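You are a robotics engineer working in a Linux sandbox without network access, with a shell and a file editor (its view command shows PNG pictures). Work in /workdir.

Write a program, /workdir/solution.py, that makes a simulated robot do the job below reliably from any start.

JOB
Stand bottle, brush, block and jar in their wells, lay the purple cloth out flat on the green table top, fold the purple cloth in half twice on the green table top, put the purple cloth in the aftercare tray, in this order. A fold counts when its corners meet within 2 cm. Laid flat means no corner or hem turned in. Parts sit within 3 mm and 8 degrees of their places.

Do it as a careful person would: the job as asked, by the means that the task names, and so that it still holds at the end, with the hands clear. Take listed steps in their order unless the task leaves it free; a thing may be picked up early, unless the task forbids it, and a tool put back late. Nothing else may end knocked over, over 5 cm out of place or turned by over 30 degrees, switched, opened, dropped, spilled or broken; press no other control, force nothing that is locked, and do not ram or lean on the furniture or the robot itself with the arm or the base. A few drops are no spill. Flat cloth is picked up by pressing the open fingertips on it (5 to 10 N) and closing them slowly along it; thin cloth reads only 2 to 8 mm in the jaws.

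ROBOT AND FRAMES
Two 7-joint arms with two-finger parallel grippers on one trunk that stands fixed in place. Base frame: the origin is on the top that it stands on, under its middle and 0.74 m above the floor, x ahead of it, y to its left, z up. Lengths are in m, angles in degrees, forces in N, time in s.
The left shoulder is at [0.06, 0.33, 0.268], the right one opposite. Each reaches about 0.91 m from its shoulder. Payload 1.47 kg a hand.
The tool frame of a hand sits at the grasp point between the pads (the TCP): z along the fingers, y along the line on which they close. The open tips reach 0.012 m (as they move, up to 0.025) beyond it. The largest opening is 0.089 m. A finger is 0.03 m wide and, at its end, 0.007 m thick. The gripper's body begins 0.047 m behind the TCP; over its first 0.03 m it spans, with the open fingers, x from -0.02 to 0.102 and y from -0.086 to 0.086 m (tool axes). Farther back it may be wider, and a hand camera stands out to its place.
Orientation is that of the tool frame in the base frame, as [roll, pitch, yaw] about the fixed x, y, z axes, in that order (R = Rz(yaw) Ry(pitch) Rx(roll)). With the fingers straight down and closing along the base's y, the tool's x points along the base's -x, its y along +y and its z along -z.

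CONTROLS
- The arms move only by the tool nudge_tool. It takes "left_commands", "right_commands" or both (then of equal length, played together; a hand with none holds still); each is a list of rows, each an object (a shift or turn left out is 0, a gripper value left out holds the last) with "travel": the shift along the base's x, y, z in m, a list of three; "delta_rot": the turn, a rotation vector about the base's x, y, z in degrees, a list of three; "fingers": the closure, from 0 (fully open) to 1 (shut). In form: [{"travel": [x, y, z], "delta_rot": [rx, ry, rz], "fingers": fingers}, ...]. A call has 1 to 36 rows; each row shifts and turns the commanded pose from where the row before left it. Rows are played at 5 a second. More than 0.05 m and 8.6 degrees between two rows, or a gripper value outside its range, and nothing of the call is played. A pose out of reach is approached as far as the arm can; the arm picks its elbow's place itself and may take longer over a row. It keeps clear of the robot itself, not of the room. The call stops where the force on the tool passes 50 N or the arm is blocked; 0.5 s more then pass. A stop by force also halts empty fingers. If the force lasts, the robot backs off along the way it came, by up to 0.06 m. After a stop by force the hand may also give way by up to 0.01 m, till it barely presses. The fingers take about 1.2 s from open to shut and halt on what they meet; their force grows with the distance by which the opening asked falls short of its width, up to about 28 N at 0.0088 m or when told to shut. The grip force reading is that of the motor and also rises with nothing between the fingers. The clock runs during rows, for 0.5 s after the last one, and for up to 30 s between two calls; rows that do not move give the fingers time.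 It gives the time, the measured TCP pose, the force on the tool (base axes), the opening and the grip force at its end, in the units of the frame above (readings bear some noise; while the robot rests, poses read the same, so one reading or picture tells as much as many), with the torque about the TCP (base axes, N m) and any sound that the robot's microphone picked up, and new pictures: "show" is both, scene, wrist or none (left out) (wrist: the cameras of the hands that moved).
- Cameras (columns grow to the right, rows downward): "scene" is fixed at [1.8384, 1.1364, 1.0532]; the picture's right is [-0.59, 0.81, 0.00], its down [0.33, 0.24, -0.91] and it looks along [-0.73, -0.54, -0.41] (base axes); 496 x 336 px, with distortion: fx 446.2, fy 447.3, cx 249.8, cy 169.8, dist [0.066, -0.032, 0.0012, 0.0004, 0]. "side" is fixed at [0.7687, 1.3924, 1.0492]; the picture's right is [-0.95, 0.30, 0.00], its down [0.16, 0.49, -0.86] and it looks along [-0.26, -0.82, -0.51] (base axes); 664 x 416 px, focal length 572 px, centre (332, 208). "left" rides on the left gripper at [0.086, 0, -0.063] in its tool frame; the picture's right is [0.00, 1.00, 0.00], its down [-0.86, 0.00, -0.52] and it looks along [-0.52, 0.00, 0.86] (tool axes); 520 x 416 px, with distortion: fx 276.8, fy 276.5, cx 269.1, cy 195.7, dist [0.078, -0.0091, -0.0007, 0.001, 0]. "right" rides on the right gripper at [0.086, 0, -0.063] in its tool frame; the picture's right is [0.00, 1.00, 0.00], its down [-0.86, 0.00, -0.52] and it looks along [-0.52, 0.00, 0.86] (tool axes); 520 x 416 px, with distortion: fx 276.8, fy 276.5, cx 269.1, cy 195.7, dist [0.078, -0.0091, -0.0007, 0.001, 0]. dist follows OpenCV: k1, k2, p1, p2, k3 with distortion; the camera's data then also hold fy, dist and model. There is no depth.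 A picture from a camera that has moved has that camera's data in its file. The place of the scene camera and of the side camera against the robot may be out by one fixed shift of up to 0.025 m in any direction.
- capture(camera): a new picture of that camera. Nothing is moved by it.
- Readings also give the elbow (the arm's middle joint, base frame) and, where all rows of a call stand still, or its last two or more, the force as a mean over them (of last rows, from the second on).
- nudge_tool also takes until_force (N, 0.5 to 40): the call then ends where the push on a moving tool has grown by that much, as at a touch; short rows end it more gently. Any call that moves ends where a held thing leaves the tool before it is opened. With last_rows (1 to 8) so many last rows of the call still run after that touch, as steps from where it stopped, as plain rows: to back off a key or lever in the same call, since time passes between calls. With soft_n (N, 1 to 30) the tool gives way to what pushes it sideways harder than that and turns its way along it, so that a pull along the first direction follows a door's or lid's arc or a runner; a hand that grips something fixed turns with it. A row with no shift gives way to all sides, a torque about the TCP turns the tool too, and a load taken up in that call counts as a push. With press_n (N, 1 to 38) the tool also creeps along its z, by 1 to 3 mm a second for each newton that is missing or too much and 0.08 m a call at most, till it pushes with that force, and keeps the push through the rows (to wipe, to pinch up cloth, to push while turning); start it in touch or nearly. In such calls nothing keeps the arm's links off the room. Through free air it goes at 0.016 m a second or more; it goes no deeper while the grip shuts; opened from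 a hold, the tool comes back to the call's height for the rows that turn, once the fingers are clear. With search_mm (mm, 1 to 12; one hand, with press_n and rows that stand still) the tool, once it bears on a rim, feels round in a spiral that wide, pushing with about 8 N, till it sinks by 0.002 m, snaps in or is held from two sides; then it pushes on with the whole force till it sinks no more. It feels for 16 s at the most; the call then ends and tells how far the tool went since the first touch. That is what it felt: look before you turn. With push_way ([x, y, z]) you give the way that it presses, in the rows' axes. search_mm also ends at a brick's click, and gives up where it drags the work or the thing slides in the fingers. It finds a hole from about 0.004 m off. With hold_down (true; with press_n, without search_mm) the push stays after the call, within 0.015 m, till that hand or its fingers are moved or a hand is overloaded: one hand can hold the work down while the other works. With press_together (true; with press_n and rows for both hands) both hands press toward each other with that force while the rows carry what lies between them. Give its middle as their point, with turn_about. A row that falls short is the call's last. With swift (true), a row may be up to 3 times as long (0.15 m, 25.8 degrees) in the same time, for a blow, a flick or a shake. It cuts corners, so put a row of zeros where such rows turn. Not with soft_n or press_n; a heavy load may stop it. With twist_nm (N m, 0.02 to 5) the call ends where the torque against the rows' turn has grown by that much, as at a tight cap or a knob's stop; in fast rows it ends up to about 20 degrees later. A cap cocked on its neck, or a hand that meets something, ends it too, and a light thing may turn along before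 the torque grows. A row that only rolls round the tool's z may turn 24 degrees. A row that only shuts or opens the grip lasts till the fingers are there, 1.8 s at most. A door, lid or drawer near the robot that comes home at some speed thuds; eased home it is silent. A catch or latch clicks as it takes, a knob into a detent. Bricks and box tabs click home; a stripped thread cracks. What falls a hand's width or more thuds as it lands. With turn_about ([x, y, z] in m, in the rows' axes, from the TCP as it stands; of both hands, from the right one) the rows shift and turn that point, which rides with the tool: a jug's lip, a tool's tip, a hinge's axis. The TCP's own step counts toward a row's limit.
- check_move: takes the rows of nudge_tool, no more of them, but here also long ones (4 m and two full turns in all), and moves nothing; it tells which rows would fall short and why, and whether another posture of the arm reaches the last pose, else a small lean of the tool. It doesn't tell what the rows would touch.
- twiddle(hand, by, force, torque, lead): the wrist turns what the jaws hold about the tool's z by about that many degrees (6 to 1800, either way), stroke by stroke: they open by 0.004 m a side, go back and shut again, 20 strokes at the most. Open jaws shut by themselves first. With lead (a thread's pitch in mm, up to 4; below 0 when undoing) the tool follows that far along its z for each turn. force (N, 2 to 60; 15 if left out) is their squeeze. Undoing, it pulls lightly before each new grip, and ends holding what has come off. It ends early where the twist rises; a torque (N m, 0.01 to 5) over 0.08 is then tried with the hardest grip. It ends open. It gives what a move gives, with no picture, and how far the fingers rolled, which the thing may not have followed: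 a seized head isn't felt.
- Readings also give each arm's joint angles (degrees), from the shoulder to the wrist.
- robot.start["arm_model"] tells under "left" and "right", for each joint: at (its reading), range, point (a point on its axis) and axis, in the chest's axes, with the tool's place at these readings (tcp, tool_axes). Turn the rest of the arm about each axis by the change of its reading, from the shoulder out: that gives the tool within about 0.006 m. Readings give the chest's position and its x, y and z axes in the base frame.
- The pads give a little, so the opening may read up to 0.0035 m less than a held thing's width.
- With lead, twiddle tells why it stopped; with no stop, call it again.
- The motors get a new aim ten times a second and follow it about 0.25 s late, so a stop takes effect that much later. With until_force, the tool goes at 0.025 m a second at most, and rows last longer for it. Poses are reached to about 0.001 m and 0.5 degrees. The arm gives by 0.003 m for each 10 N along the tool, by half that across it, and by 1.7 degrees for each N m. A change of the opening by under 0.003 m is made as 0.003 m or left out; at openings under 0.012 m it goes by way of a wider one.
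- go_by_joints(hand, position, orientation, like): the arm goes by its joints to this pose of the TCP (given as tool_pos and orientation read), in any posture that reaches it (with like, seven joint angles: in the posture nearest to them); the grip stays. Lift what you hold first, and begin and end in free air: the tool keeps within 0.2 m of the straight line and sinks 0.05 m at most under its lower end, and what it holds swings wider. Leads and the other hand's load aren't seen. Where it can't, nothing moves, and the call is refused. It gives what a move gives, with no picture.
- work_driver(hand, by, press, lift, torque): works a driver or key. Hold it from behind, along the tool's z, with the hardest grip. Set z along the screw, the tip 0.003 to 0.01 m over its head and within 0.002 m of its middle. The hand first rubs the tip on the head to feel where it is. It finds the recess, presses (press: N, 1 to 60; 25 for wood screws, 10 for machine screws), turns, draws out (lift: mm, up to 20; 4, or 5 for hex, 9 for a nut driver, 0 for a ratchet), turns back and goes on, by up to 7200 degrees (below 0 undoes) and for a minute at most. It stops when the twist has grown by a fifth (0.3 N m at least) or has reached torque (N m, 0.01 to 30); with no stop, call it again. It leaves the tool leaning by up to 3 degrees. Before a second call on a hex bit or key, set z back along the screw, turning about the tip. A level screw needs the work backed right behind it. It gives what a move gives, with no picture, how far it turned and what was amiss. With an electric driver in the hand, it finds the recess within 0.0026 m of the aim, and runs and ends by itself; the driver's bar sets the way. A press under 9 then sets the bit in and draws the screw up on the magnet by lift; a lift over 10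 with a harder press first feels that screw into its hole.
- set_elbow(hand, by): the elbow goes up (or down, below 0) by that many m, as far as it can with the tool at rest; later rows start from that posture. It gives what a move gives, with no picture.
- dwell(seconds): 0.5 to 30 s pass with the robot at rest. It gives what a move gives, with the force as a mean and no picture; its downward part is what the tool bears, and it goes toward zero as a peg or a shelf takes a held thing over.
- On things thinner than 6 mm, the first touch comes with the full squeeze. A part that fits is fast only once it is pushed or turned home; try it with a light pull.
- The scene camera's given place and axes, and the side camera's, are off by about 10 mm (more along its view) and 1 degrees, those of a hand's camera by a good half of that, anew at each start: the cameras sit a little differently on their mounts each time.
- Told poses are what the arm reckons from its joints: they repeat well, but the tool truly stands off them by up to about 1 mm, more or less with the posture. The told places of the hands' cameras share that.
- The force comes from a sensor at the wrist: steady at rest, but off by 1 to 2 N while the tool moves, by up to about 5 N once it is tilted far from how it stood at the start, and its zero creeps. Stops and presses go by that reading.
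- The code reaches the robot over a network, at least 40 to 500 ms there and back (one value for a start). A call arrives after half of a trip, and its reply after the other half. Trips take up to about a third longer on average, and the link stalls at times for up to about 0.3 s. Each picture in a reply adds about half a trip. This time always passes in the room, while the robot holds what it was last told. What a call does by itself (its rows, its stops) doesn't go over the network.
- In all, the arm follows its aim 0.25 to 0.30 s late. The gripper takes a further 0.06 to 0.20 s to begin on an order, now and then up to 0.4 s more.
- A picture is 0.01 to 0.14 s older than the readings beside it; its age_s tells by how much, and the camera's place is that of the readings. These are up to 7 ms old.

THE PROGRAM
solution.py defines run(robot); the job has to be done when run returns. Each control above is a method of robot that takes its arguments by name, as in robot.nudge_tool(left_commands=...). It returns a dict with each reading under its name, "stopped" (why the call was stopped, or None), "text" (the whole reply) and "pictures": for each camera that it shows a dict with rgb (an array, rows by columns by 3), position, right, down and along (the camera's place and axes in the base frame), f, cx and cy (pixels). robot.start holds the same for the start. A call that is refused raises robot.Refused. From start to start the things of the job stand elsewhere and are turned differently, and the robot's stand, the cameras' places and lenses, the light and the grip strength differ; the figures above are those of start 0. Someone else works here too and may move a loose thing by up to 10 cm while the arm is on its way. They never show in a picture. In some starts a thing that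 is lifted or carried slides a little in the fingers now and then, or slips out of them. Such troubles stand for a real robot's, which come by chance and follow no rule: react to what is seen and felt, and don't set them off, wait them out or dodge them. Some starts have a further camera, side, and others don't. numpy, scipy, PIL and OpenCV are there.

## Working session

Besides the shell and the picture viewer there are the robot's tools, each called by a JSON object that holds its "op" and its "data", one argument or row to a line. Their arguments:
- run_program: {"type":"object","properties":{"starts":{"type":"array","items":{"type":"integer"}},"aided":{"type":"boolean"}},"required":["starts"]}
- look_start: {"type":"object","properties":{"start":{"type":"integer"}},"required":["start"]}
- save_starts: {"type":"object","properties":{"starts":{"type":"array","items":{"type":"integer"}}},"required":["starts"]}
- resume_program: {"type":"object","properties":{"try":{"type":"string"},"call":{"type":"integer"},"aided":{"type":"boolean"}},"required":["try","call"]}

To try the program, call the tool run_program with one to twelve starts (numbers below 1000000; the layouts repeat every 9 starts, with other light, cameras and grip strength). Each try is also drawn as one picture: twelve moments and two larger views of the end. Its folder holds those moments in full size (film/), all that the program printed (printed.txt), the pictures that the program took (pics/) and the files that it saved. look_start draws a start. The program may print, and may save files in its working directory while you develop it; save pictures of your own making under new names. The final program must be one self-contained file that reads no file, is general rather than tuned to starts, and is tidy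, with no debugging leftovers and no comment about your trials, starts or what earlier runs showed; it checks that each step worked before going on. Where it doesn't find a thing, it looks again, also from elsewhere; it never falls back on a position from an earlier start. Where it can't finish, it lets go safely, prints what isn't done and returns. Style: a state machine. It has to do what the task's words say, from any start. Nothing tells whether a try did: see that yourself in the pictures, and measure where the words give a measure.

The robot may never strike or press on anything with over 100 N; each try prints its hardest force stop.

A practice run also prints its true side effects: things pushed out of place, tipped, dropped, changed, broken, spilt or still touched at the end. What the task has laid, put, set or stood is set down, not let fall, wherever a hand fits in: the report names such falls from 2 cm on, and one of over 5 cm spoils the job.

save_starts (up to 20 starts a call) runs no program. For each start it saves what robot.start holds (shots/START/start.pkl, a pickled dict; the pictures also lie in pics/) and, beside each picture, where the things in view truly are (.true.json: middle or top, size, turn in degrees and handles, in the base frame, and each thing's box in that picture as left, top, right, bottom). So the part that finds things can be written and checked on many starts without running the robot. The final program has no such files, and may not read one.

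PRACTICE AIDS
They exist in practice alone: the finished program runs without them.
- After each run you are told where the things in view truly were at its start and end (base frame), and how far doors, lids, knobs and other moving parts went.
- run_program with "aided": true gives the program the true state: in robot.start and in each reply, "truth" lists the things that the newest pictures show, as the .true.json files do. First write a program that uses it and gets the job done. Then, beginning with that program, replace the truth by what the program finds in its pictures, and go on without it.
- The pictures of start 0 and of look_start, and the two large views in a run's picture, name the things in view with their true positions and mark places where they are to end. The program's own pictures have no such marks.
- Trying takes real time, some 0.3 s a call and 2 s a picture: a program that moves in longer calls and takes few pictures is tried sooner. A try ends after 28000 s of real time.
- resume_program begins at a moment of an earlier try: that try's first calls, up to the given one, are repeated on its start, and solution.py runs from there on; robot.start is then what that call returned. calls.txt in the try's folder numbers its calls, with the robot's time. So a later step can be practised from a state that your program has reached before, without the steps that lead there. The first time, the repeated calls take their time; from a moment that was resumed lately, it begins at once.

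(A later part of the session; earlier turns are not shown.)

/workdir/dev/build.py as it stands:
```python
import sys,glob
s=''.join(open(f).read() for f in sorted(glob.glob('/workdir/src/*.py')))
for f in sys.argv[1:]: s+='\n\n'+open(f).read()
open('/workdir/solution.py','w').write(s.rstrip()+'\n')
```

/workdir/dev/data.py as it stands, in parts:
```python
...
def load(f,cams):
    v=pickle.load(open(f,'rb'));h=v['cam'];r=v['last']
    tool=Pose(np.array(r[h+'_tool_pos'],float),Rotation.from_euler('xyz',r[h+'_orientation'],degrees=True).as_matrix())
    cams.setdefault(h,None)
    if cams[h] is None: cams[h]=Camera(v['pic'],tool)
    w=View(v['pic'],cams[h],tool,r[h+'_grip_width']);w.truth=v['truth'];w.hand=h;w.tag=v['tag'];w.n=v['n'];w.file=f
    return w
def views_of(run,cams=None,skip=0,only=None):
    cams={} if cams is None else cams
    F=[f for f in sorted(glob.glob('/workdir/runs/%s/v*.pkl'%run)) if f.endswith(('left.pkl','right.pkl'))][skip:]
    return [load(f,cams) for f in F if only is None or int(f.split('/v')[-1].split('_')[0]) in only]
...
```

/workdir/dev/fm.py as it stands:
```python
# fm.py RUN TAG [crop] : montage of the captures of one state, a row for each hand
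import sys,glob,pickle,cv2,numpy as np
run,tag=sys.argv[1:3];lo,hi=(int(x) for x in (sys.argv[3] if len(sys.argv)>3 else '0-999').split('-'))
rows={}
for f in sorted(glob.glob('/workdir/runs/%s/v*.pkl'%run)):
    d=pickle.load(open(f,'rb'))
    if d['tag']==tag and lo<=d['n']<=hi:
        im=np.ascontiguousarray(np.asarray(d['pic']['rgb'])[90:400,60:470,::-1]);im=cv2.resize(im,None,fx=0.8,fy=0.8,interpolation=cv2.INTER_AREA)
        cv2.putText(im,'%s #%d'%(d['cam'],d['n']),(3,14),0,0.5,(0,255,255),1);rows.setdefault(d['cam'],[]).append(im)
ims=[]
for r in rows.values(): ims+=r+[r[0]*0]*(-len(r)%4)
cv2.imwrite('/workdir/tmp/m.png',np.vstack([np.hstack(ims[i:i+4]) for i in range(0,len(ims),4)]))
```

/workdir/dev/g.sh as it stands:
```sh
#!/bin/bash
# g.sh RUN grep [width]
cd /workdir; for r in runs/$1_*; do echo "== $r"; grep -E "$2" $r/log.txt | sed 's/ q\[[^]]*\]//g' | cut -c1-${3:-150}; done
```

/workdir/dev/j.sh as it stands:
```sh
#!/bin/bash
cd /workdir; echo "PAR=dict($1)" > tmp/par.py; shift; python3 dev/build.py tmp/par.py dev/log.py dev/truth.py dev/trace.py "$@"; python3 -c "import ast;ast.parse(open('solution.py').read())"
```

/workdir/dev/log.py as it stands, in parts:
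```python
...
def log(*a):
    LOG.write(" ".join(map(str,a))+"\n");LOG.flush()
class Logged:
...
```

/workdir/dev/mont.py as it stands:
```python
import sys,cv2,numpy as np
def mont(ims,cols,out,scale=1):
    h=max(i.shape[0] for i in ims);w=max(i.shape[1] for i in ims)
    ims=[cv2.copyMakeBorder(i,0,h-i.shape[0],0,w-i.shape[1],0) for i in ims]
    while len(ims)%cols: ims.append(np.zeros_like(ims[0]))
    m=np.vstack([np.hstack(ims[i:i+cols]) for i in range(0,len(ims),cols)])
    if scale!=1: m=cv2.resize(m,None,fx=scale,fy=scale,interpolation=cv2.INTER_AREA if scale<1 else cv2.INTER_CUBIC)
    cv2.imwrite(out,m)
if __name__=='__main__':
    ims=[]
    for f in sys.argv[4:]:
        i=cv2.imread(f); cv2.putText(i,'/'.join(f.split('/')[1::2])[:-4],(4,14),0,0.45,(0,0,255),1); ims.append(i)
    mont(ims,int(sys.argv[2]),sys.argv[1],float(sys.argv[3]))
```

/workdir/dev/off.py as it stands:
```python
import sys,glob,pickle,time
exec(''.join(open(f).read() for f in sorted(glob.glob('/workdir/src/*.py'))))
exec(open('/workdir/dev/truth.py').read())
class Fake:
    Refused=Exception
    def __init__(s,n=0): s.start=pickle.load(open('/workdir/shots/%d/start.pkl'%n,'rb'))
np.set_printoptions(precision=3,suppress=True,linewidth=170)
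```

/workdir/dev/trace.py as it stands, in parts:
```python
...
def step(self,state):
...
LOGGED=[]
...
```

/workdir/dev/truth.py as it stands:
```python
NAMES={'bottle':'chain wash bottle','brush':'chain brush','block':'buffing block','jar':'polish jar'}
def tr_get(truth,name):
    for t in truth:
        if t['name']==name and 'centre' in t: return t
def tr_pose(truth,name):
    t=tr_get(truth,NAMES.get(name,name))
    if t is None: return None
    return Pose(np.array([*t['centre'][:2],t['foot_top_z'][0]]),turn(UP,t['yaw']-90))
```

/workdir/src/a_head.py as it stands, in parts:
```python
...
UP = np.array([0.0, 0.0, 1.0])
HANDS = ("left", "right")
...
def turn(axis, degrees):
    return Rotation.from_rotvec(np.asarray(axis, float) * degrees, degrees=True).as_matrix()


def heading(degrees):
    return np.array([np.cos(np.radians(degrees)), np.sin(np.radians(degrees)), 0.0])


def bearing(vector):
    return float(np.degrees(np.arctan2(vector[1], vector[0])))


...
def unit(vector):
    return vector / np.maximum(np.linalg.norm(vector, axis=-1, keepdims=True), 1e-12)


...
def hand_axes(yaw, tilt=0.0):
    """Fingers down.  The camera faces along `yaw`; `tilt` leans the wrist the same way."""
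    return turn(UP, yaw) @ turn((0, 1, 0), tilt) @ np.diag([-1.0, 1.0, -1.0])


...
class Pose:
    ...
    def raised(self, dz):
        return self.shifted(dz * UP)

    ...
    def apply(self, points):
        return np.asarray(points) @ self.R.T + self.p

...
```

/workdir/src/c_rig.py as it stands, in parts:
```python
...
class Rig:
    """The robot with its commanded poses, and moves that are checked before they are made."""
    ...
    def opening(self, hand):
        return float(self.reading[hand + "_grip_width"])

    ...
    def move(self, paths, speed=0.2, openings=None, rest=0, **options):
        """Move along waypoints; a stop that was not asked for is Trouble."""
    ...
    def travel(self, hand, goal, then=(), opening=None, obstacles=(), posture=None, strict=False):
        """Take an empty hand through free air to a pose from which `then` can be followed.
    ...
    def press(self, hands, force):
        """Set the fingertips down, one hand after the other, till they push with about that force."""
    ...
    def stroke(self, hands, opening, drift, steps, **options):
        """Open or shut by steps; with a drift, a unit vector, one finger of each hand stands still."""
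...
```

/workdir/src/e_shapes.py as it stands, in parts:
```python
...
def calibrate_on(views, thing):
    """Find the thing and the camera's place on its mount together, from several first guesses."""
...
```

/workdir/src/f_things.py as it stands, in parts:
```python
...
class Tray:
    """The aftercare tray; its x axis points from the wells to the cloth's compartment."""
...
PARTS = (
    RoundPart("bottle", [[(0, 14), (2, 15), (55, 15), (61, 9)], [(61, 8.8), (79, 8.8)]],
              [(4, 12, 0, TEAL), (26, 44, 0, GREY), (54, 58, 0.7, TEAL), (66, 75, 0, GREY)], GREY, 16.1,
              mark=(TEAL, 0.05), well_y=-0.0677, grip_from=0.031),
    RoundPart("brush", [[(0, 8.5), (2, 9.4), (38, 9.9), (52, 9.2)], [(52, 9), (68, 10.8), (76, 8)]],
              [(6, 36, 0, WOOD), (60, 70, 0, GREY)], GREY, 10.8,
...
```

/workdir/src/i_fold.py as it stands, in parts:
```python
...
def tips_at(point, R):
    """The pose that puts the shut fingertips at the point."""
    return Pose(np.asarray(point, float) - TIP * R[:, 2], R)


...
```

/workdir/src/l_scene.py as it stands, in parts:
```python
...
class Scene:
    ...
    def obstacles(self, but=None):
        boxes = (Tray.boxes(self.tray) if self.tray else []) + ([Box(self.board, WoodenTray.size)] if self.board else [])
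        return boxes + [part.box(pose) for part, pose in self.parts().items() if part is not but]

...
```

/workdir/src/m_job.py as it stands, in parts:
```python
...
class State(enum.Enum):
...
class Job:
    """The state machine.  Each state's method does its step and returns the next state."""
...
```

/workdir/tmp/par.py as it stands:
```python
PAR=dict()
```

View /workdir/runs/062_start34/film.png

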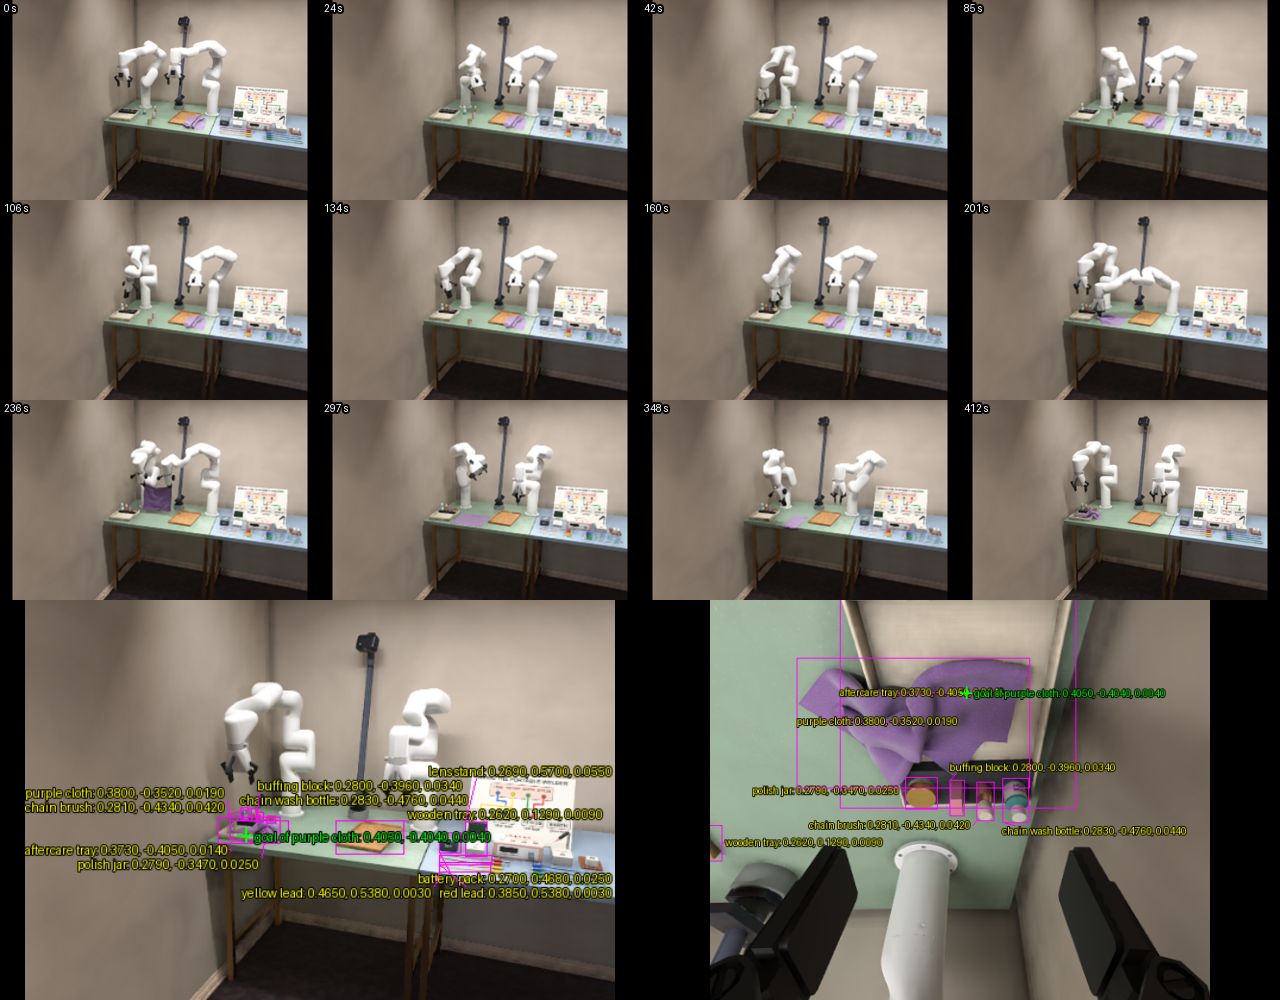

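```bash
cd /workdir && cat > dev/prep.py <<'E'
# prep.py RUN.. : what a resumed job needs (camera mounts, tints, trays) -> tmp/prep_START.pkl
exec(open('/workdir/dev/data.py').read())
for run in sys.argv[1:]:
    V=views_of(run,only=set(range(24)));out={}
    for hand,thing in (('left',WoodenTray),('right',Tray)):
        S=[v for v in V if v.hand==hand and v.tag=='SURVEY'][:2]
        p=calibrate_on(S,thing);out[hand]=(S[0].camera.mount,S[0].camera.tint,p.p,p.R)
    pickle.dump(out,open('/workdir/tmp/prep_%s.pkl'%run.split('start')[1],'wb'))
E
python3 dev/prep.py 062_start34 062_start28 062_start29 062_start32 058_start21 058_start19 058_start26 058_start27
cat >> dev/trace.py <<'E'
def run(robot):
    try:
        LOGGED.append(Logged(robot));j=Job(LOGGED[0]);j.folds=PAR.get('folds')
        if 'begin' not in PAR: return j.run()
        d=pickle.load(open('/workdir/tmp/prep_%d.pkl'%PAR['start'],'rb'))
        for h in HANDS: j.rig.cameras[h].mount,j.rig.cameras[h].tint=d[h][:2]
        j.scene.board=Pose(*d['left'][2:]);j.scene.tray=Pose(*d['right'][2:]);j.scene.edge=0.544
        T=LOGGED[0].truth or []
        j.scene.tray=tr_pose(T,'aftercare tray') or j.scene.tray;j.scene.board=tr_pose(T,'wooden tray') or j.scene.board
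        if 'PART' not in PAR['begin']: j.scene.seated=set(PARTS);j.expected=np.array(PAR.get('at',(0.36,-0.11,0)))
        state=State[PAR['begin']]
        while state is not State.DONE: state=j.step(state)
    except Exception: log(traceback.format_exc())
E
cat > tmp/x.py <<'E'
def snap(rig,name,hand='right'):
    rig.robot.capture(camera=hand);c=rig.robot.truth and tr_get(rig.robot.truth,'purple cloth')
    if c:
        C=np.array(c['own_corners']);log('> TRUE cloth',name,(C*1000).round().astype(int).tolist(),round(rig.opening(hand),4))
def stow_cloth(self):
    rig, scene, corners = self.rig, self.scene, self.cloth.corners
    crease=corners[[1,2]].mean(0);out=unit(np.cross(corners[2]-corners[1],UP))
    W,IN,TILT=PAR.get('W',0.05),PAR.get('IN',0.026),PAR.get('TILT',7)
    b=bearing(out)
    def P(p,yaw,roll=0): return tips_at(p,turn(heading(yaw+90),roll)@hand_axes(yaw+90+PAR.get('flip',0)))
    # roll>0 about the crease: the outer finger is lower
    g=crease+(W/2-IN)*out
    tray=scene.tray;tb=bearing(tray.R[:,0])
    c=lambda u,v,z: tray.apply((Tray.compartment_x+u,v,z))
    held=crease-IN*out
    way=[P(g+0.03*UP,b,TILT),P(held+0.05*UP,b),P(held-0.04*out+0.14*UP,b),P(c(0,0.17,0.13),tb-90),P(c(0,0.09,0.085),tb-90),P(c(0,0.02,0.055),tb-90),P(c(0,-0.03,0.03),tb-90),P(c(0,-0.052,0.013),tb-90)]
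    rig.travel('right',way[0],way[1:],W,scene.obstacles())
    rig.press(['right'],7);snap(rig,'pressed')
    rig.stroke(['right'],W/2,-out,4,press_n=7,push_way=[0,0,-1]);snap(rig,'half')
    rig.stroke(['right'],0.0,-out,4,press_n=7,push_way=[0,0,-1]);snap(rig,'shut')
    for k,(a,z) in enumerate(((1,2),(2,3),(3,4),(4,6),(6,8))):
        rig.move({'right':way[a:z]},0.08,rest=2);snap(rig,'leg%d'%k)
    rig.stroke(['right'],0.036,-tray.R[:,1],4);snap(rig,'open')
    rig.move({'right':[rig.aim['right'].raised(0.08)]},0.06)
    return State.CHECK_TRAY
Job.stow_cloth=stow_cloth
E
dev/j.sh "begin='FIND_CLOTH',start=34,folds=2" tmp/x.py
```

```text
(no output)
```

{"op": "resume_program", "data": {
  "try": "062_start34",
  "call": 180,
  "aided": true
}}

```text
start 34: the program ran to its end; ended at 419 s after 28 calls; force stops 0; side effects: none; picture: runs/063_start34/film.png
truly, at the start (base frame, m): aftercare tray middle [0.372, -0.402, 0.014], turned 93.0 degrees; chain wash bottle middle [0.273, -0.257, 0.04], turned 66.0 degrees; chain brush middle [0.23, -0.166, 0.038], turned 57.0 degrees; buffing block middle [0.356, -0.131, 0.03], turned 54.0 degrees; polish jar middle [0.493, -0.118, 0.021], turned 116.0 degrees; purple cloth middle [0.341, 0.233, 0.011], its own corners [[0.443, 0.186, 0.003], [0.467, 0.328, 0.003], [0.196, 0.299, 0.001], [0.204, 0.145, 0.007]], 61% lying open; green table top top [0.185, -0.072, 0.0], turned -90.0 degrees; aftercare tray top [0.404, -0.4, 0.004], turned -87.0 degrees; wooden tray middle [0.262, 0.129, 0.009], turned 84.0 degrees
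truly, at the end (base frame, m): aftercare tray middle [0.375, -0.413, 0.014], turned 91.0 degrees; chain wash bottle middle [0.283, -0.481, 0.044], turned 64.0 degrees; chain brush middle [0.282, -0.439, 0.042], turned 10.0 degrees; buffing block middle [0.282, -0.401, 0.034], turned 91.0 degrees; polish jar middle [0.282, -0.352, 0.025], turned 114.0 degrees; purple cloth middle [0.418, -0.409, 0.008], its own corners [[0.352, -0.329, 0.006], [0.377, -0.33, 0.008], [0.36, -0.351, 0.01], [0.364, -0.326, 0.005]], 29% lying open; green table top top [0.185, -0.072, 0.0], turned -90.0 degrees; aftercare tray top [0.407, -0.412, 0.004], turned -89.0 degrees; wooden tray middle [0.262, 0.129, 0.009], turned 84.0 degrees; battery pack middle [0.27, 0.468, 0.025], turned 90.0 degrees; red lead middle [0.385, 0.538, 0.003]; yellow lead middle [0.465, 0.538, 0.003]; lens stand middle [0.269, 0.57, 0.055], turned 90.0 degrees
```

```bash
cd /workdir && sed 's/ q\[[^]]*\]//g' runs/063_start34/log.txt | grep -v capture | tail -28 | cut -c1-170; python3 dev/fm.py 063_start34 STOW_CLOTH
```

```text
STATE STOW_CLOTH 380.7 n 2
  #3 384s go_by  r p[0.4169, -0.1049, 0.17] F[0.4, 0.0, -0.1] w0.0888  
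  #4 386s nudge  r p[0.4172, -0.1044, 0.0547] F[0.2, -0.5, 0.0] w0.0500  
  #5 388s nudge {'until_force': 4.8999999999999995} r p[0.4178, -0.1045, 0.027] F[0.0, 0.2, -0.4] w0.0500 STOP stopped in row 9 (right hand): the force on the tool change
  #6 390s nudge {'press_n': 7, 'push_way': [0, 0, -1]} r p[0.4199, -0.1044, 0.0254] F[1.2, -1.3, 5.2] w0.0504  
> TRUE cloth pressed [[271, -164, 2], [270, -155, 5], [282, -156, 9], [272, -155, 1]] 0.0504
  #8 391s nudge {'press_n': 7, 'push_way': [0, 0, -1]} r p[0.4104, -0.1033, 0.0272] F[4.5, -0.8, 7.5] w0.0260  
> TRUE cloth half [[272, -163, 2], [271, -155, 5], [283, -155, 8], [273, -154, 1]] 0.026
  #10 393s nudge {'press_n': 7, 'push_way': [0, 0, -1]} r p[0.3946, -0.1003, 0.0279] F[1.0, 1.1, 6.2] w0.0040  
> TRUE cloth shut [[261, -152, 2], [261, -140, 5], [274, -143, 8], [262, -143, 1]] 0.004
  #12 395s nudge  r p[0.3866, -0.1049, 0.0719] F[-0.1, -0.3, -0.5] w0.0036  
> TRUE cloth leg0 [[269, -153, 2], [269, -141, 4], [282, -145, 8], [270, -144, 1]] 0.0036
  #14 398s nudge  r p[0.3491, -0.0994, 0.1661] F[0.2, -0.4, -0.7] w0.0036  
> TRUE cloth leg1 [[323, -141, 1], [332, -121, 4], [328, -143, 26], [333, -132, 1]] 0.0036
  #16 402s nudge  r p[0.3984, -0.2337, 0.156] F[0.3, -0.1, -0.6] w0.0036  
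> TRUE cloth leg2 [[342, -209, 1], [368, -208, 1], [347, -223, 17], [358, -212, 1]] 0.0036
  #18 405s nudge  r p[0.4039, -0.3839, 0.0813] F[0.3, 0.2, -0.5] w0.0036  
> TRUE cloth leg3 [[343, -266, 3], [368, -265, 4], [349, -283, 21], [357, -263, 1]] 0.0036
  #20 408s nudge  r p[0.4071, -0.4566, 0.0396] F[-0.3, 0.9, 2.3] w0.0040  
> TRUE cloth leg4 [[347, -322, 6], [372, -322, 8], [356, -343, 10], [359, -318, 5]] 0.004
  #22 410s nudge  r p[0.4072, -0.4714, 0.0392] F[-0.4, 1.1, -0.5] w0.0356  
> TRUE cloth open [[351, -328, 6], [377, -329, 8], [360, -350, 10], [364, -325, 5]] 0.0356
  #24 412s nudge  r p[0.407, -0.4717, 0.12] F[-0.2, -0.6, -0.5] w0.0356  
STATE CHECK_TRAY 412.2 n 24
  #25 419s nudge  r p[0.3646, -0.4053, 0.2389] F[0.3, -0.3, -0.4] w0.0888  
> cloth [[0.3434, -0.4739], [0.4748, -0.4896], [0.4738, -0.3413], [0.3569, -0.3311]] [0.1324 0.1483 0.1173 0.1434] 0.236
> TRUE cloth [[352, -329, 6], [377, -330, 8], [360, -351, 10], [364, -326, 5]] dist [25, 24, 12, 27, 14, 26] {'lies_open': 0.29}
STATE FINISH 418.7 n 26
```

View /workdir/tmp/m.png

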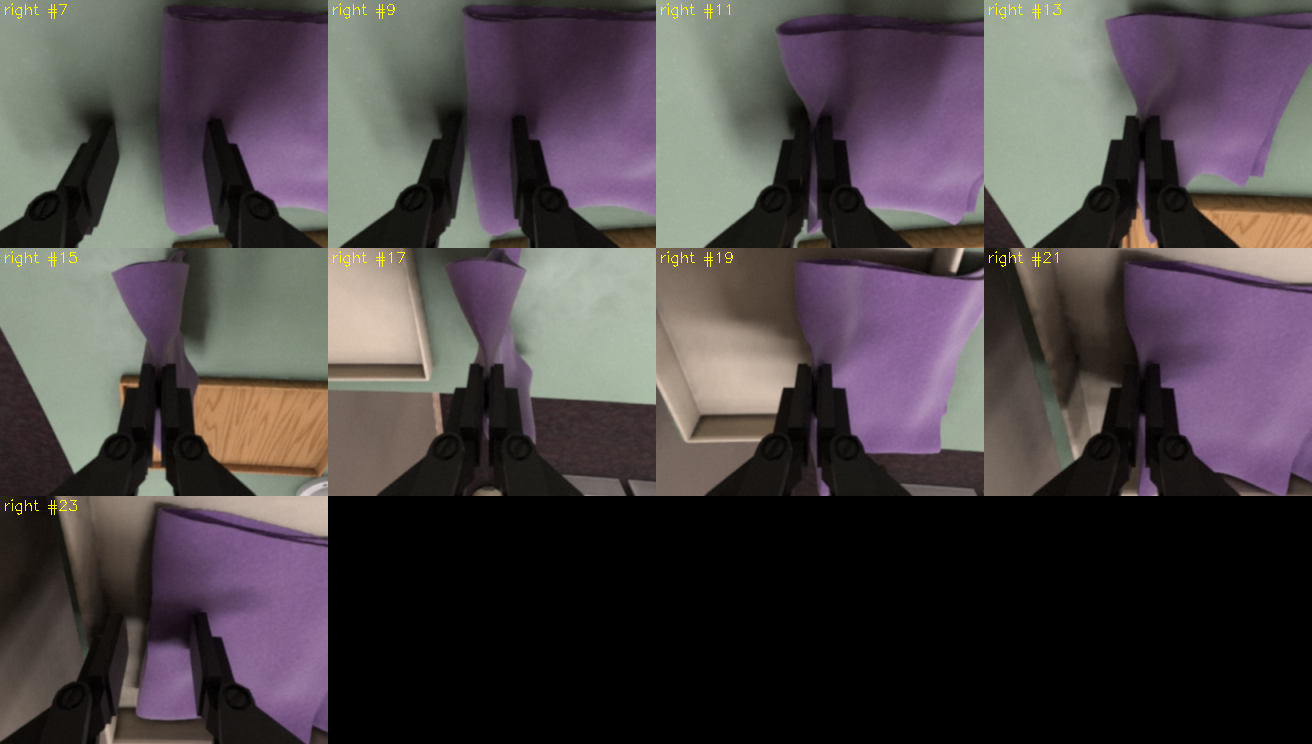

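View /workdir/runs/063_start34/film.png

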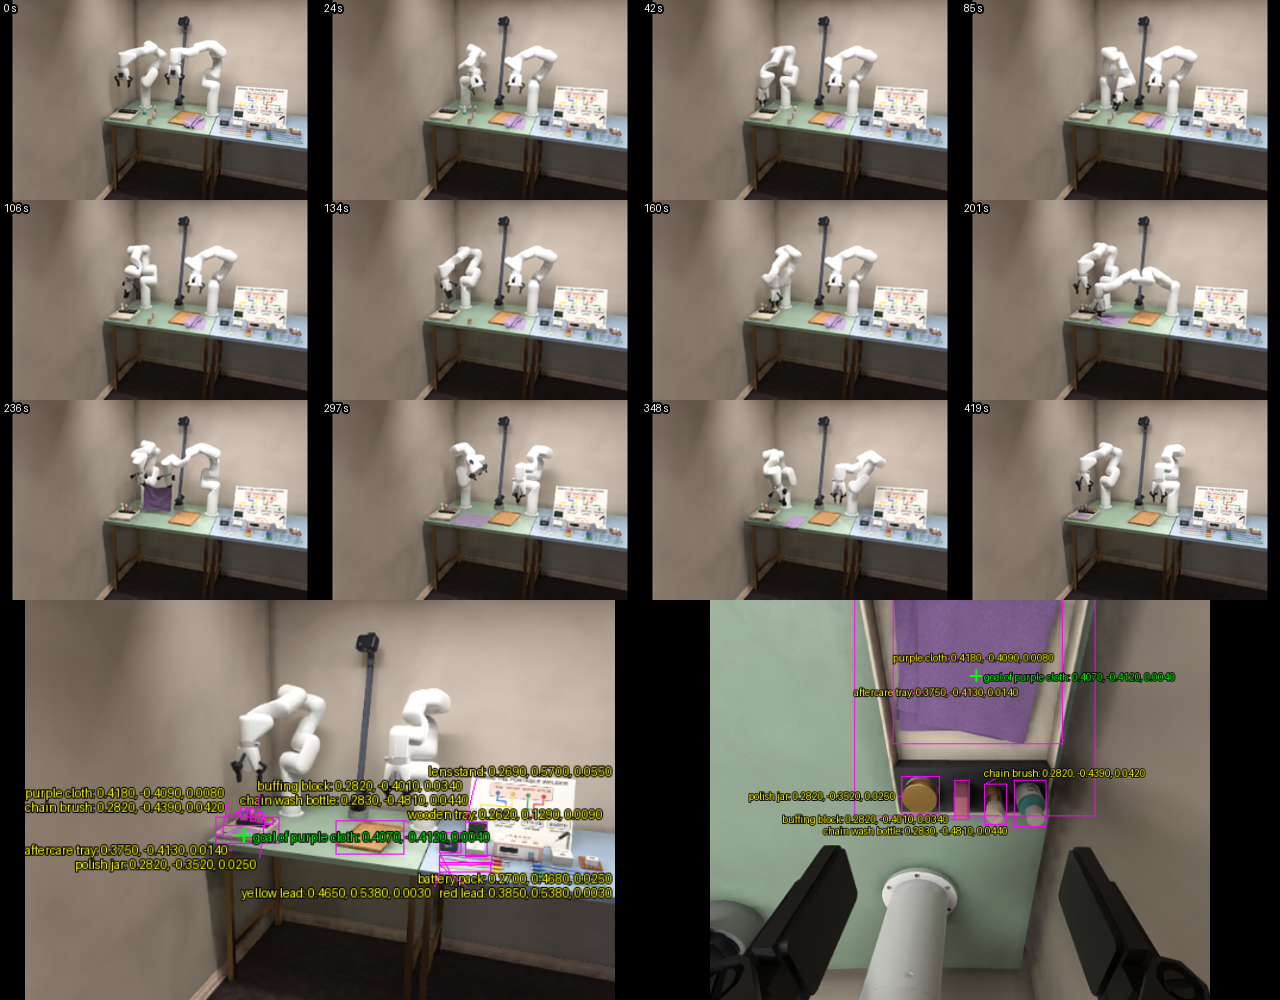

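```bash
cd /workdir && grep -h 'TRUE cloth' runs/062_start34/log.txt | tail -5 | cut -c1-150; echo; grep -h 'TRUE cloth' runs/062_start28/log.txt | uniq | tail -4| cut -c1-150; echo; grep -h 'TRUE cloth' runs/061_start21/log.txt | tail -3| cut -c1-150; grep -l 'away' runs/*/log.txt | tail -2;  grep -h -E 'start|pinched|up|down|away|flat' $(grep -l 'away' runs/*/log.txt | tail -1) | cut -c1-200 | tail -7
```

```text
> TRUE cloth [[330, -288, 1], [552, -277, -53], [558, -1, -40], [319, -14, 2]] dist [229, 369, 274, 276, 356, 243] {'lies_open': 0.85}
> TRUE cloth [[247, -285, 1], [522, -286, 2], [522, -7, 1], [248, -9, 2]] dist [275, 391, 276, 279, 390, 274] {'lies_open': 1.0}
> TRUE cloth [[279, -162, 3], [556, -163, 1], [558, -159, -3], [284, -159, 1]] dist [277, 279, 6, 6, 272, 274] {'lies_open': 0.53}
> TRUE cloth [[271, -164, 2], [270, -155, 5], [281, -156, 9], [272, -155, 1]] dist [10, 15, 9, 12, 4, 12] {'lies_open': 0.27}
> TRUE cloth [[389, -212, 1], [384, -249, 3], [343, -462, 5], [312, -392, 35]] dist [37, 254, 199, 217, 163, 82] {'lies_open': 0.35}

> TRUE cloth [[314, -262, 2], [554, -270, -39], [556, 4, -51], [325, 12, 4]] dist [244, 363, 274, 274, 366, 238] {'lies_open': 0.86}
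> TRUE cloth [[238, -270, 2], [515, -280, 1], [526, -2, 3], [250, 6, 4]] dist [277, 393, 276, 278, 390, 276] {'lies_open': 1.0}
> TRUE cloth [[278, -153, 4], [556, -154, 0], [557, -151, -4], [282, -149, 1]] dist [278, 279, 6, 5, 274, 275] {'lies_open': 0.53}
> TRUE cloth [[265, -150, 4], [263, -141, 6], [275, -144, 10], [267, -142, 1]] dist [9, 13, 9, 13, 6, 12] {'lies_open': 0.27}

> TRUE cloth [[247, -247, 1], [523, -249, 2], [525, 29, 1], [249, 29, 3]] dist [276, 392, 276, 278, 390, 276] {'lies_open': 1.0}
> TRUE cloth [[275, -128, 3], [553, -127, 3], [554, -127, 1], [278, -123, 1]] dist [278, 279, 6, 2, 275, 276] {'lies_open': 0.52}
> TRUE cloth [[290, -136, 3], [269, -126, 1], [274, -127, 6], [290, -130, 1]] dist [23, 19, 6, 7, 21, 17] {'lies_open': 0.28}
runs/046_start0/log.txt
runs/047_start0/log.txt
  #1 capture right start
CLOTH start {'centre': [0.392, -0.132, 0.001], 'top_z': 0.007, 'own_corners': [[0.253, -0.269, 0.001], [0.526, -0.276, 0.001], [0.528, 0.003, 0.001], [0.255, 0.002, 0.003]], 'lies_open': 1.0}
  #13 capture left away
  #14 capture right away
CLOTH away {'centre': [0.421, -0.088, 0.003], 'top_z': 0.018, 'own_corners': [[0.283, -0.151, 0.013], [0.557, -0.155, 0.004], [0.559, -0.154, -0.005], [0.286, -0.129, 0.001]], 'lies_open': 0.51}
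  #21 capture right flat
CLOTH flat {'centre': [0.421, -0.088, 0.003], 'top_z': 0.018, 'own_corners': [[0.283, -0.151, 0.013], [0.557, -0.155, 0.004], [0.559, -0.154, -0.005], [0.286, -0.129, 0.001]], 'lies_open': 0.51}
```

```bash
cd /workdir && cat > tmp/x.py <<'E'
def snap(rig,name,hand='right'):
    rig.robot.capture(camera=hand);c=rig.robot.truth and tr_get(rig.robot.truth,'purple cloth')
    if c:
        C=np.array(c['own_corners']);D=np.linalg.norm(C[:,None]-C,axis=-1)
        log('> TRUE cloth',name,(C*1000).round().astype(int).tolist(),(D[np.triu_indices(4,1)]*1000).round().astype(int).tolist(),round(rig.opening(hand),4))
def stow_cloth(self):
    rig, scene, corners = self.rig, self.scene, self.cloth.corners
    crease=corners[[1,2]].mean(0);out=unit(np.cross(corners[2]-corners[1],UP))
    W,IN,TILT=PAR.get('W',0.04),PAR.get('IN',0.028),PAR.get('TILT',6)
    b=bearing(out)
    def P(p,yaw,roll=0): return tips_at(p,turn(heading(yaw+90),roll)@hand_axes(yaw+90+PAR.get('flip',0)))
    g=crease+(W/2-IN)*out
    tray=scene.tray;tb=bearing(tray.R[:,0])
    c=lambda u,v,z: tray.apply((Tray.compartment_x+u,v,z))
    C0=crease-0.07*out;C1=c(0,0.24,0);L=0.05;Z=PAR.get('Z',0.02)
    pivot=[P(C0+s*s*(C1-C0)+L*heading(b+s*(tb-90-b))+0.03*np.sin(np.pi*s)*heading(b)+Z*UP,b+s*(tb-90-b)) for s in (0.25,0.5,0.75,1)]
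    way=[P(g+0.03*UP,b,TILT),P(crease-(IN-0.005)*out+Z*UP,b),*pivot,P(c(0,0.13,0.045),tb-90),P(c(0,0.03,0.05),tb-90),P(c(0,-0.03,0.035),tb-90),P(c(0,-0.055,0.013),tb-90)]
    rig.travel('right',way[0],way[1:],W,scene.obstacles())
    rig.press(['right'],7);snap(rig,'pressed')
    rig.stroke(['right'],0.0,-out,8,press_n=7,push_way=[0,0,-1]);snap(rig,'shut')
    for k,(a,z) in enumerate(((1,2),(2,4),(4,6),(6,8),(8,10))):
        rig.move({'right':way[a:z]},0.06,rest=2);snap(rig,'leg%d'%k)
    rig.stroke(['right'],0.022,-tray.R[:,1],3);snap(rig,'open')
    rig.move({'right':[rig.aim['right'].raised(0.08)]},0.06)
    return State.CHECK_TRAY
Job.stow_cloth=stow_cloth
E
dev/j.sh "begin='FIND_CLOTH',start=34,folds=2" tmp/x.py
```

```text
(no output)
```

{"op": "resume_program", "data": {
  "try": "062_start34",
  "call": 180,
  "aided": true
}}

```text
start 34: the program ran to its end; ended at 418 s after 26 calls; force stops 0; side effects: none; picture: runs/064_start34/film.png
truly, at the start (base frame, m): aftercare tray middle [0.372, -0.402, 0.014], turned 93.0 degrees; chain wash bottle middle [0.273, -0.257, 0.04], turned 66.0 degrees; chain brush middle [0.23, -0.166, 0.038], turned 57.0 degrees; buffing block middle [0.356, -0.131, 0.03], turned 54.0 degrees; polish jar middle [0.493, -0.118, 0.021], turned 116.0 degrees; purple cloth middle [0.341, 0.233, 0.011], its own corners [[0.443, 0.186, 0.003], [0.467, 0.328, 0.003], [0.196, 0.299, 0.001], [0.204, 0.145, 0.007]], 61% lying open; green table top top [0.185, -0.072, 0.0], turned -90.0 degrees; aftercare tray top [0.404, -0.4, 0.004], turned -87.0 degrees; wooden tray middle [0.262, 0.129, 0.009], turned 84.0 degrees
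truly, at the end (base frame, m): aftercare tray middle [0.373, -0.405, 0.014], turned 92.0 degrees; chain wash bottle middle [0.283, -0.476, 0.044], turned 66.0 degrees; chain brush middle [0.281, -0.434, 0.042], turned 12.0 degrees; buffing block middle [0.28, -0.396, 0.034], turned 92.0 degrees; polish jar middle [0.279, -0.347, 0.025], turned 116.0 degrees; purple cloth middle [0.414, -0.408, 0.009], its own corners [[0.353, -0.329, 0.007], [0.364, -0.332, 0.009], [0.36, -0.346, 0.011], [0.36, -0.326, 0.005]], 27% lying open; green table top top [0.185, -0.072, 0.0], turned -90.0 degrees; aftercare tray top [0.405, -0.404, 0.004], turned -88.0 degrees; wooden tray middle [0.262, 0.129, 0.009], turned 84.0 degrees; battery pack middle [0.27, 0.468, 0.025], turned 90.0 degrees; red lead middle [0.385, 0.538, 0.003]; yellow lead middle [0.465, 0.538, 0.003]; lens stand middle [0.269, 0.57, 0.055], turned 90.0 degrees
```

```bash
cd /workdir; dev/g.sh 064 '^>|STOP|Error' | tail -14; python3 dev/fm.py 064_start34 STOW_CLOTH
```

```text
> edge 0.0 0 0.544
> cloth [[0.2771, -0.1626], [0.4087, -0.1752], [0.4202, -0.0356], [0.2883, -0.0202]] [0.1322 0.14   0.1328 0.1428] 0.251 -0.1231
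> TRUE cloth [[271, -164, 2], [270, -155, 5], [281, -156, 9], [272, -155, 1]] dist [10, 15, 9, 12, 4, 12] {'lies_open': 0.27}
  #5 388s nudge {'until_force': 4.8999999999999995} r p[0.4094, -0.1059, 0.0265] F[-0.3, -0.6, 0.9] w0.0400 STOP stopped in row 9 (right hand): the fo
> TRUE cloth pressed [[273, -164, 2], [272, -155, 5], [284, -156, 8], [274, -155, 1]] [10, 15, 9, 12, 4, 12] 0.0408
> TRUE cloth shut [[267, -149, 2], [266, -141, 5], [278, -142, 9], [268, -140, 1]] [9, 15, 9, 13, 5, 13] 0.0036
> TRUE cloth leg0 [[262, -144, 2], [263, -135, 5], [275, -138, 9], [264, -136, 1]] [10, 16, 8, 13, 4, 14] 0.0032
> TRUE cloth leg1 [[298, -107, 2], [304, -100, 5], [312, -110, 9], [304, -101, 1]] [10, 16, 9, 13, 4, 14] 0.0032
> TRUE cloth leg2 [[340, -93, 2], [348, -93, 5], [348, -106, 9], [349, -94, 1]] [9, 17, 9, 14, 4, 14] 0.0032
> TRUE cloth leg3 [[350, -255, 1], [360, -258, 5], [356, -270, 12], [359, -255, 1]] [11, 20, 9, 14, 5, 19] 0.0032
> TRUE cloth leg4 [[353, -329, 7], [364, -332, 9], [360, -346, 11], [360, -327, 5]] [12, 19, 8, 15, 8, 20] 0.0032
> TRUE cloth open [[353, -329, 7], [364, -332, 9], [360, -346, 11], [360, -326, 5]] [12, 19, 8, 15, 8, 21] 0.0224
> cloth [[0.3388, -0.4707], [0.4719, -0.4857], [0.4708, -0.3466], [0.3576, -0.3324]] [0.1339 0.139  0.1141 0.1396] 0.222
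> TRUE cloth [[353, -329, 7], [364, -332, 9], [360, -346, 11], [360, -326, 5]] dist [12, 19, 8, 15, 8, 21] {'lies_open': 0.27}
```

View /workdir/tmp/m.png

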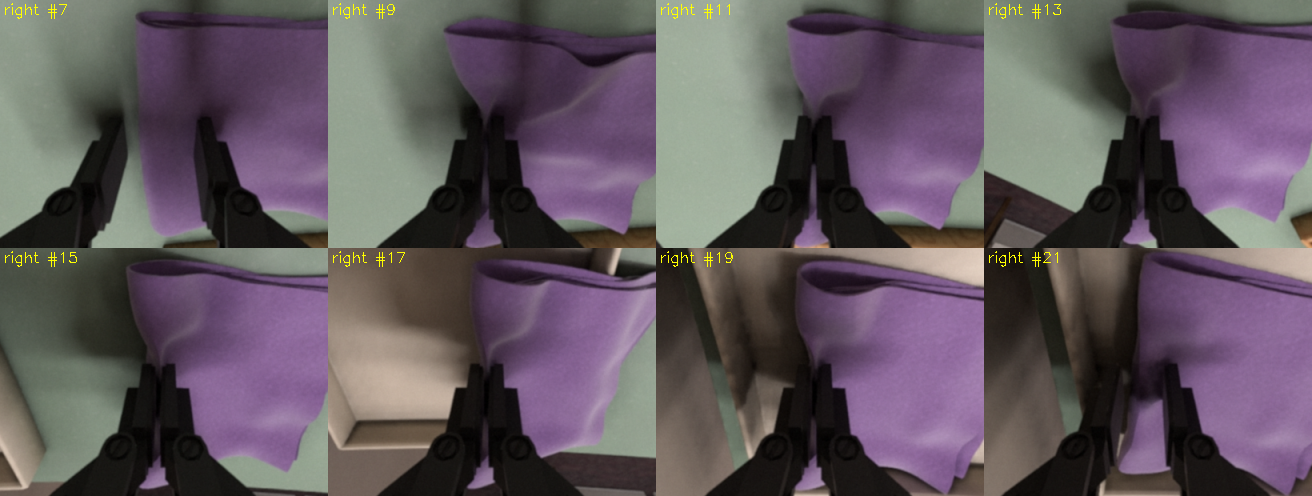

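```bash
cd /workdir && cp tmp/x.py tmp/stow.py && cat > dev/split.py <<'E'
def snap(rig,name,hand='right'):
    rig.robot.capture(camera=hand);c=rig.robot.truth and tr_get(rig.robot.truth,'purple cloth')
    if c:
        C=np.array(c['own_corners']);D=np.linalg.norm(C[:,None]-C,axis=-1)
        log('> TRUE cloth',name,(C*1000).round().astype(int).tolist(),(D[np.triu_indices(4,1)]*1000).round().astype(int).tolist(),round(rig.opening(hand),4))
_carry=Rig.carry
def carry(self,paths,speed=0.1):
    if self.robot.tag not in PAR.get('split',()): return _carry(self,paths,speed)
    snap(self,'before')
    for k in range(len(paths['right'])):
        _carry(self,{h:p[k:k+1] for h,p in paths.items()},speed);snap(self,'leg%d'%k)
        if 'left' in paths: self.robot.capture(camera='left')
Rig.carry=carry
E
dev/j.sh "begin='FIND_CLOTH',start=34,folds=1,split=('FOLD_TWICE',),stop=('STOW_CLOTH',),at=(0.42,-0.09,0)" dev/split.py
```

```text
(no output)
```

{"op": "resume_program", "data": {
  "try": "062_start34",
  "call": 168,
  "aided": true
}}

```text
start 34: the program ran to its end; ended at 389 s after 34 calls; force stops 0; side effects: none; picture: runs/065_start34/film.png
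truly, at the start (base frame, m): aftercare tray middle [0.372, -0.402, 0.014], turned 93.0 degrees; chain wash bottle middle [0.273, -0.257, 0.04], turned 66.0 degrees; chain brush middle [0.23, -0.166, 0.038], turned 57.0 degrees; buffing block middle [0.356, -0.131, 0.03], turned 54.0 degrees; polish jar middle [0.493, -0.118, 0.021], turned 116.0 degrees; purple cloth middle [0.341, 0.233, 0.011], its own corners [[0.443, 0.186, 0.003], [0.467, 0.328, 0.003], [0.196, 0.299, 0.001], [0.204, 0.145, 0.007]], 61% lying open; green table top top [0.185, -0.072, 0.0], turned -90.0 degrees; aftercare tray top [0.404, -0.4, 0.004], turned -87.0 degrees; wooden tray middle [0.262, 0.129, 0.009], turned 84.0 degrees
truly, at the end (base frame, m): aftercare tray middle [0.373, -0.405, 0.014], turned 92.0 degrees; chain wash bottle middle [0.283, -0.476, 0.044], turned 66.0 degrees; chain brush middle [0.281, -0.434, 0.042], turned 12.0 degrees; buffing block middle [0.28, -0.396, 0.034], turned 92.0 degrees; polish jar middle [0.279, -0.347, 0.025], turned 116.0 degrees; purple cloth middle [0.345, -0.098, 0.004], its own corners [[0.267, -0.159, 0.003], [0.269, -0.152, 0.005], [0.28, -0.152, 0.012], [0.271, -0.155, 0.001]], 27% lying open; green table top top [0.185, -0.072, 0.0], turned -90.0 degrees; aftercare tray top [0.405, -0.404, 0.004], turned -88.0 degrees; wooden tray middle [0.262, 0.129, 0.009], turned 84.0 degrees; battery pack middle [0.27, 0.468, 0.025], turned 90.0 degrees; red lead middle [0.385, 0.538, 0.003]; yellow lead middle [0.465, 0.538, 0.003]; lens stand middle [0.269, 0.57, 0.055], turned 90.0 degrees
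```

```bash
cd /workdir; dev/g.sh 065 '^>|STOP|Error' 170 | tail -18; python3 dev/fm.py 065_start34 FOLD_TWICE
```

```text
== runs/065_start34
> edge 1.0 50 0.5472017303305321
> cloth [[0.2832, -0.1612], [0.5584, -0.167], [0.5687, -0.0227], [0.2849, -0.0263]] [0.2753 0.1446 0.2838 0.1348] 0.502 0.0232
> TRUE cloth [[279, -162, 3], [556, -163, 1], [558, -159, -3], [284, -159, 1]] dist [277, 279, 6, 6, 272, 274] {'lies_open': 0.53}
> pair 0.027528030850812686 {'left': array([-120.8121,  -44.0427,  131.8071,   71.8442,   48.6635,   92.1845,  103.2278]), 'right': array([-18.1649,  24.2515,  37.1548,  
> scooped [0.0028, 0.0024]
> TRUE cloth before [[281, -164, 3], [546, -156, 31], [543, -156, 25], [284, -159, 1]] [267, 263, 6, 7, 264, 260] 0.0024
> TRUE cloth leg0 [[280, -164, 3], [509, -156, 69], [507, -156, 62], [284, -159, 1]] [238, 235, 7, 7, 235, 231] 0.0024
> TRUE cloth leg1 [[280, -164, 3], [459, -155, 108], [459, -155, 102], [283, -159, 1]] [208, 205, 6, 6, 206, 203] 0.0024
> TRUE cloth leg2 [[279, -164, 3], [410, -154, 118], [411, -154, 112], [283, -159, 1]] [175, 171, 7, 6, 173, 169] 0.0024
> TRUE cloth leg3 [[279, -164, 3], [362, -153, 98], [363, -153, 93], [283, -159, 1]] [127, 124, 7, 5, 125, 122] 0.0024
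> TRUE cloth leg4 [[279, -164, 3], [323, -152, 64], [325, -152, 58], [283, -159, 1]] [76, 73, 7, 6, 75, 71] 0.0024
> TRUE cloth leg5 [[268, -159, 3], [305, -151, 42], [307, -151, 36], [272, -155, 1]] [54, 52, 6, 6, 53, 50] 0.0024
> edge 1.0 79 0.547440633080954
> cloth [[0.2707, -0.1577], [0.4072, -0.1775], [0.4218, -0.0378], [0.2891, -0.0214]] [0.1379 0.1405 0.1337 0.1375] 0.253 -0.125
> TRUE cloth [[267, -159, 3], [269, -152, 5], [280, -152, 12], [271, -155, 1]] dist [8, 17, 6, 13, 5, 15] {'lies_open': 0.27}
```

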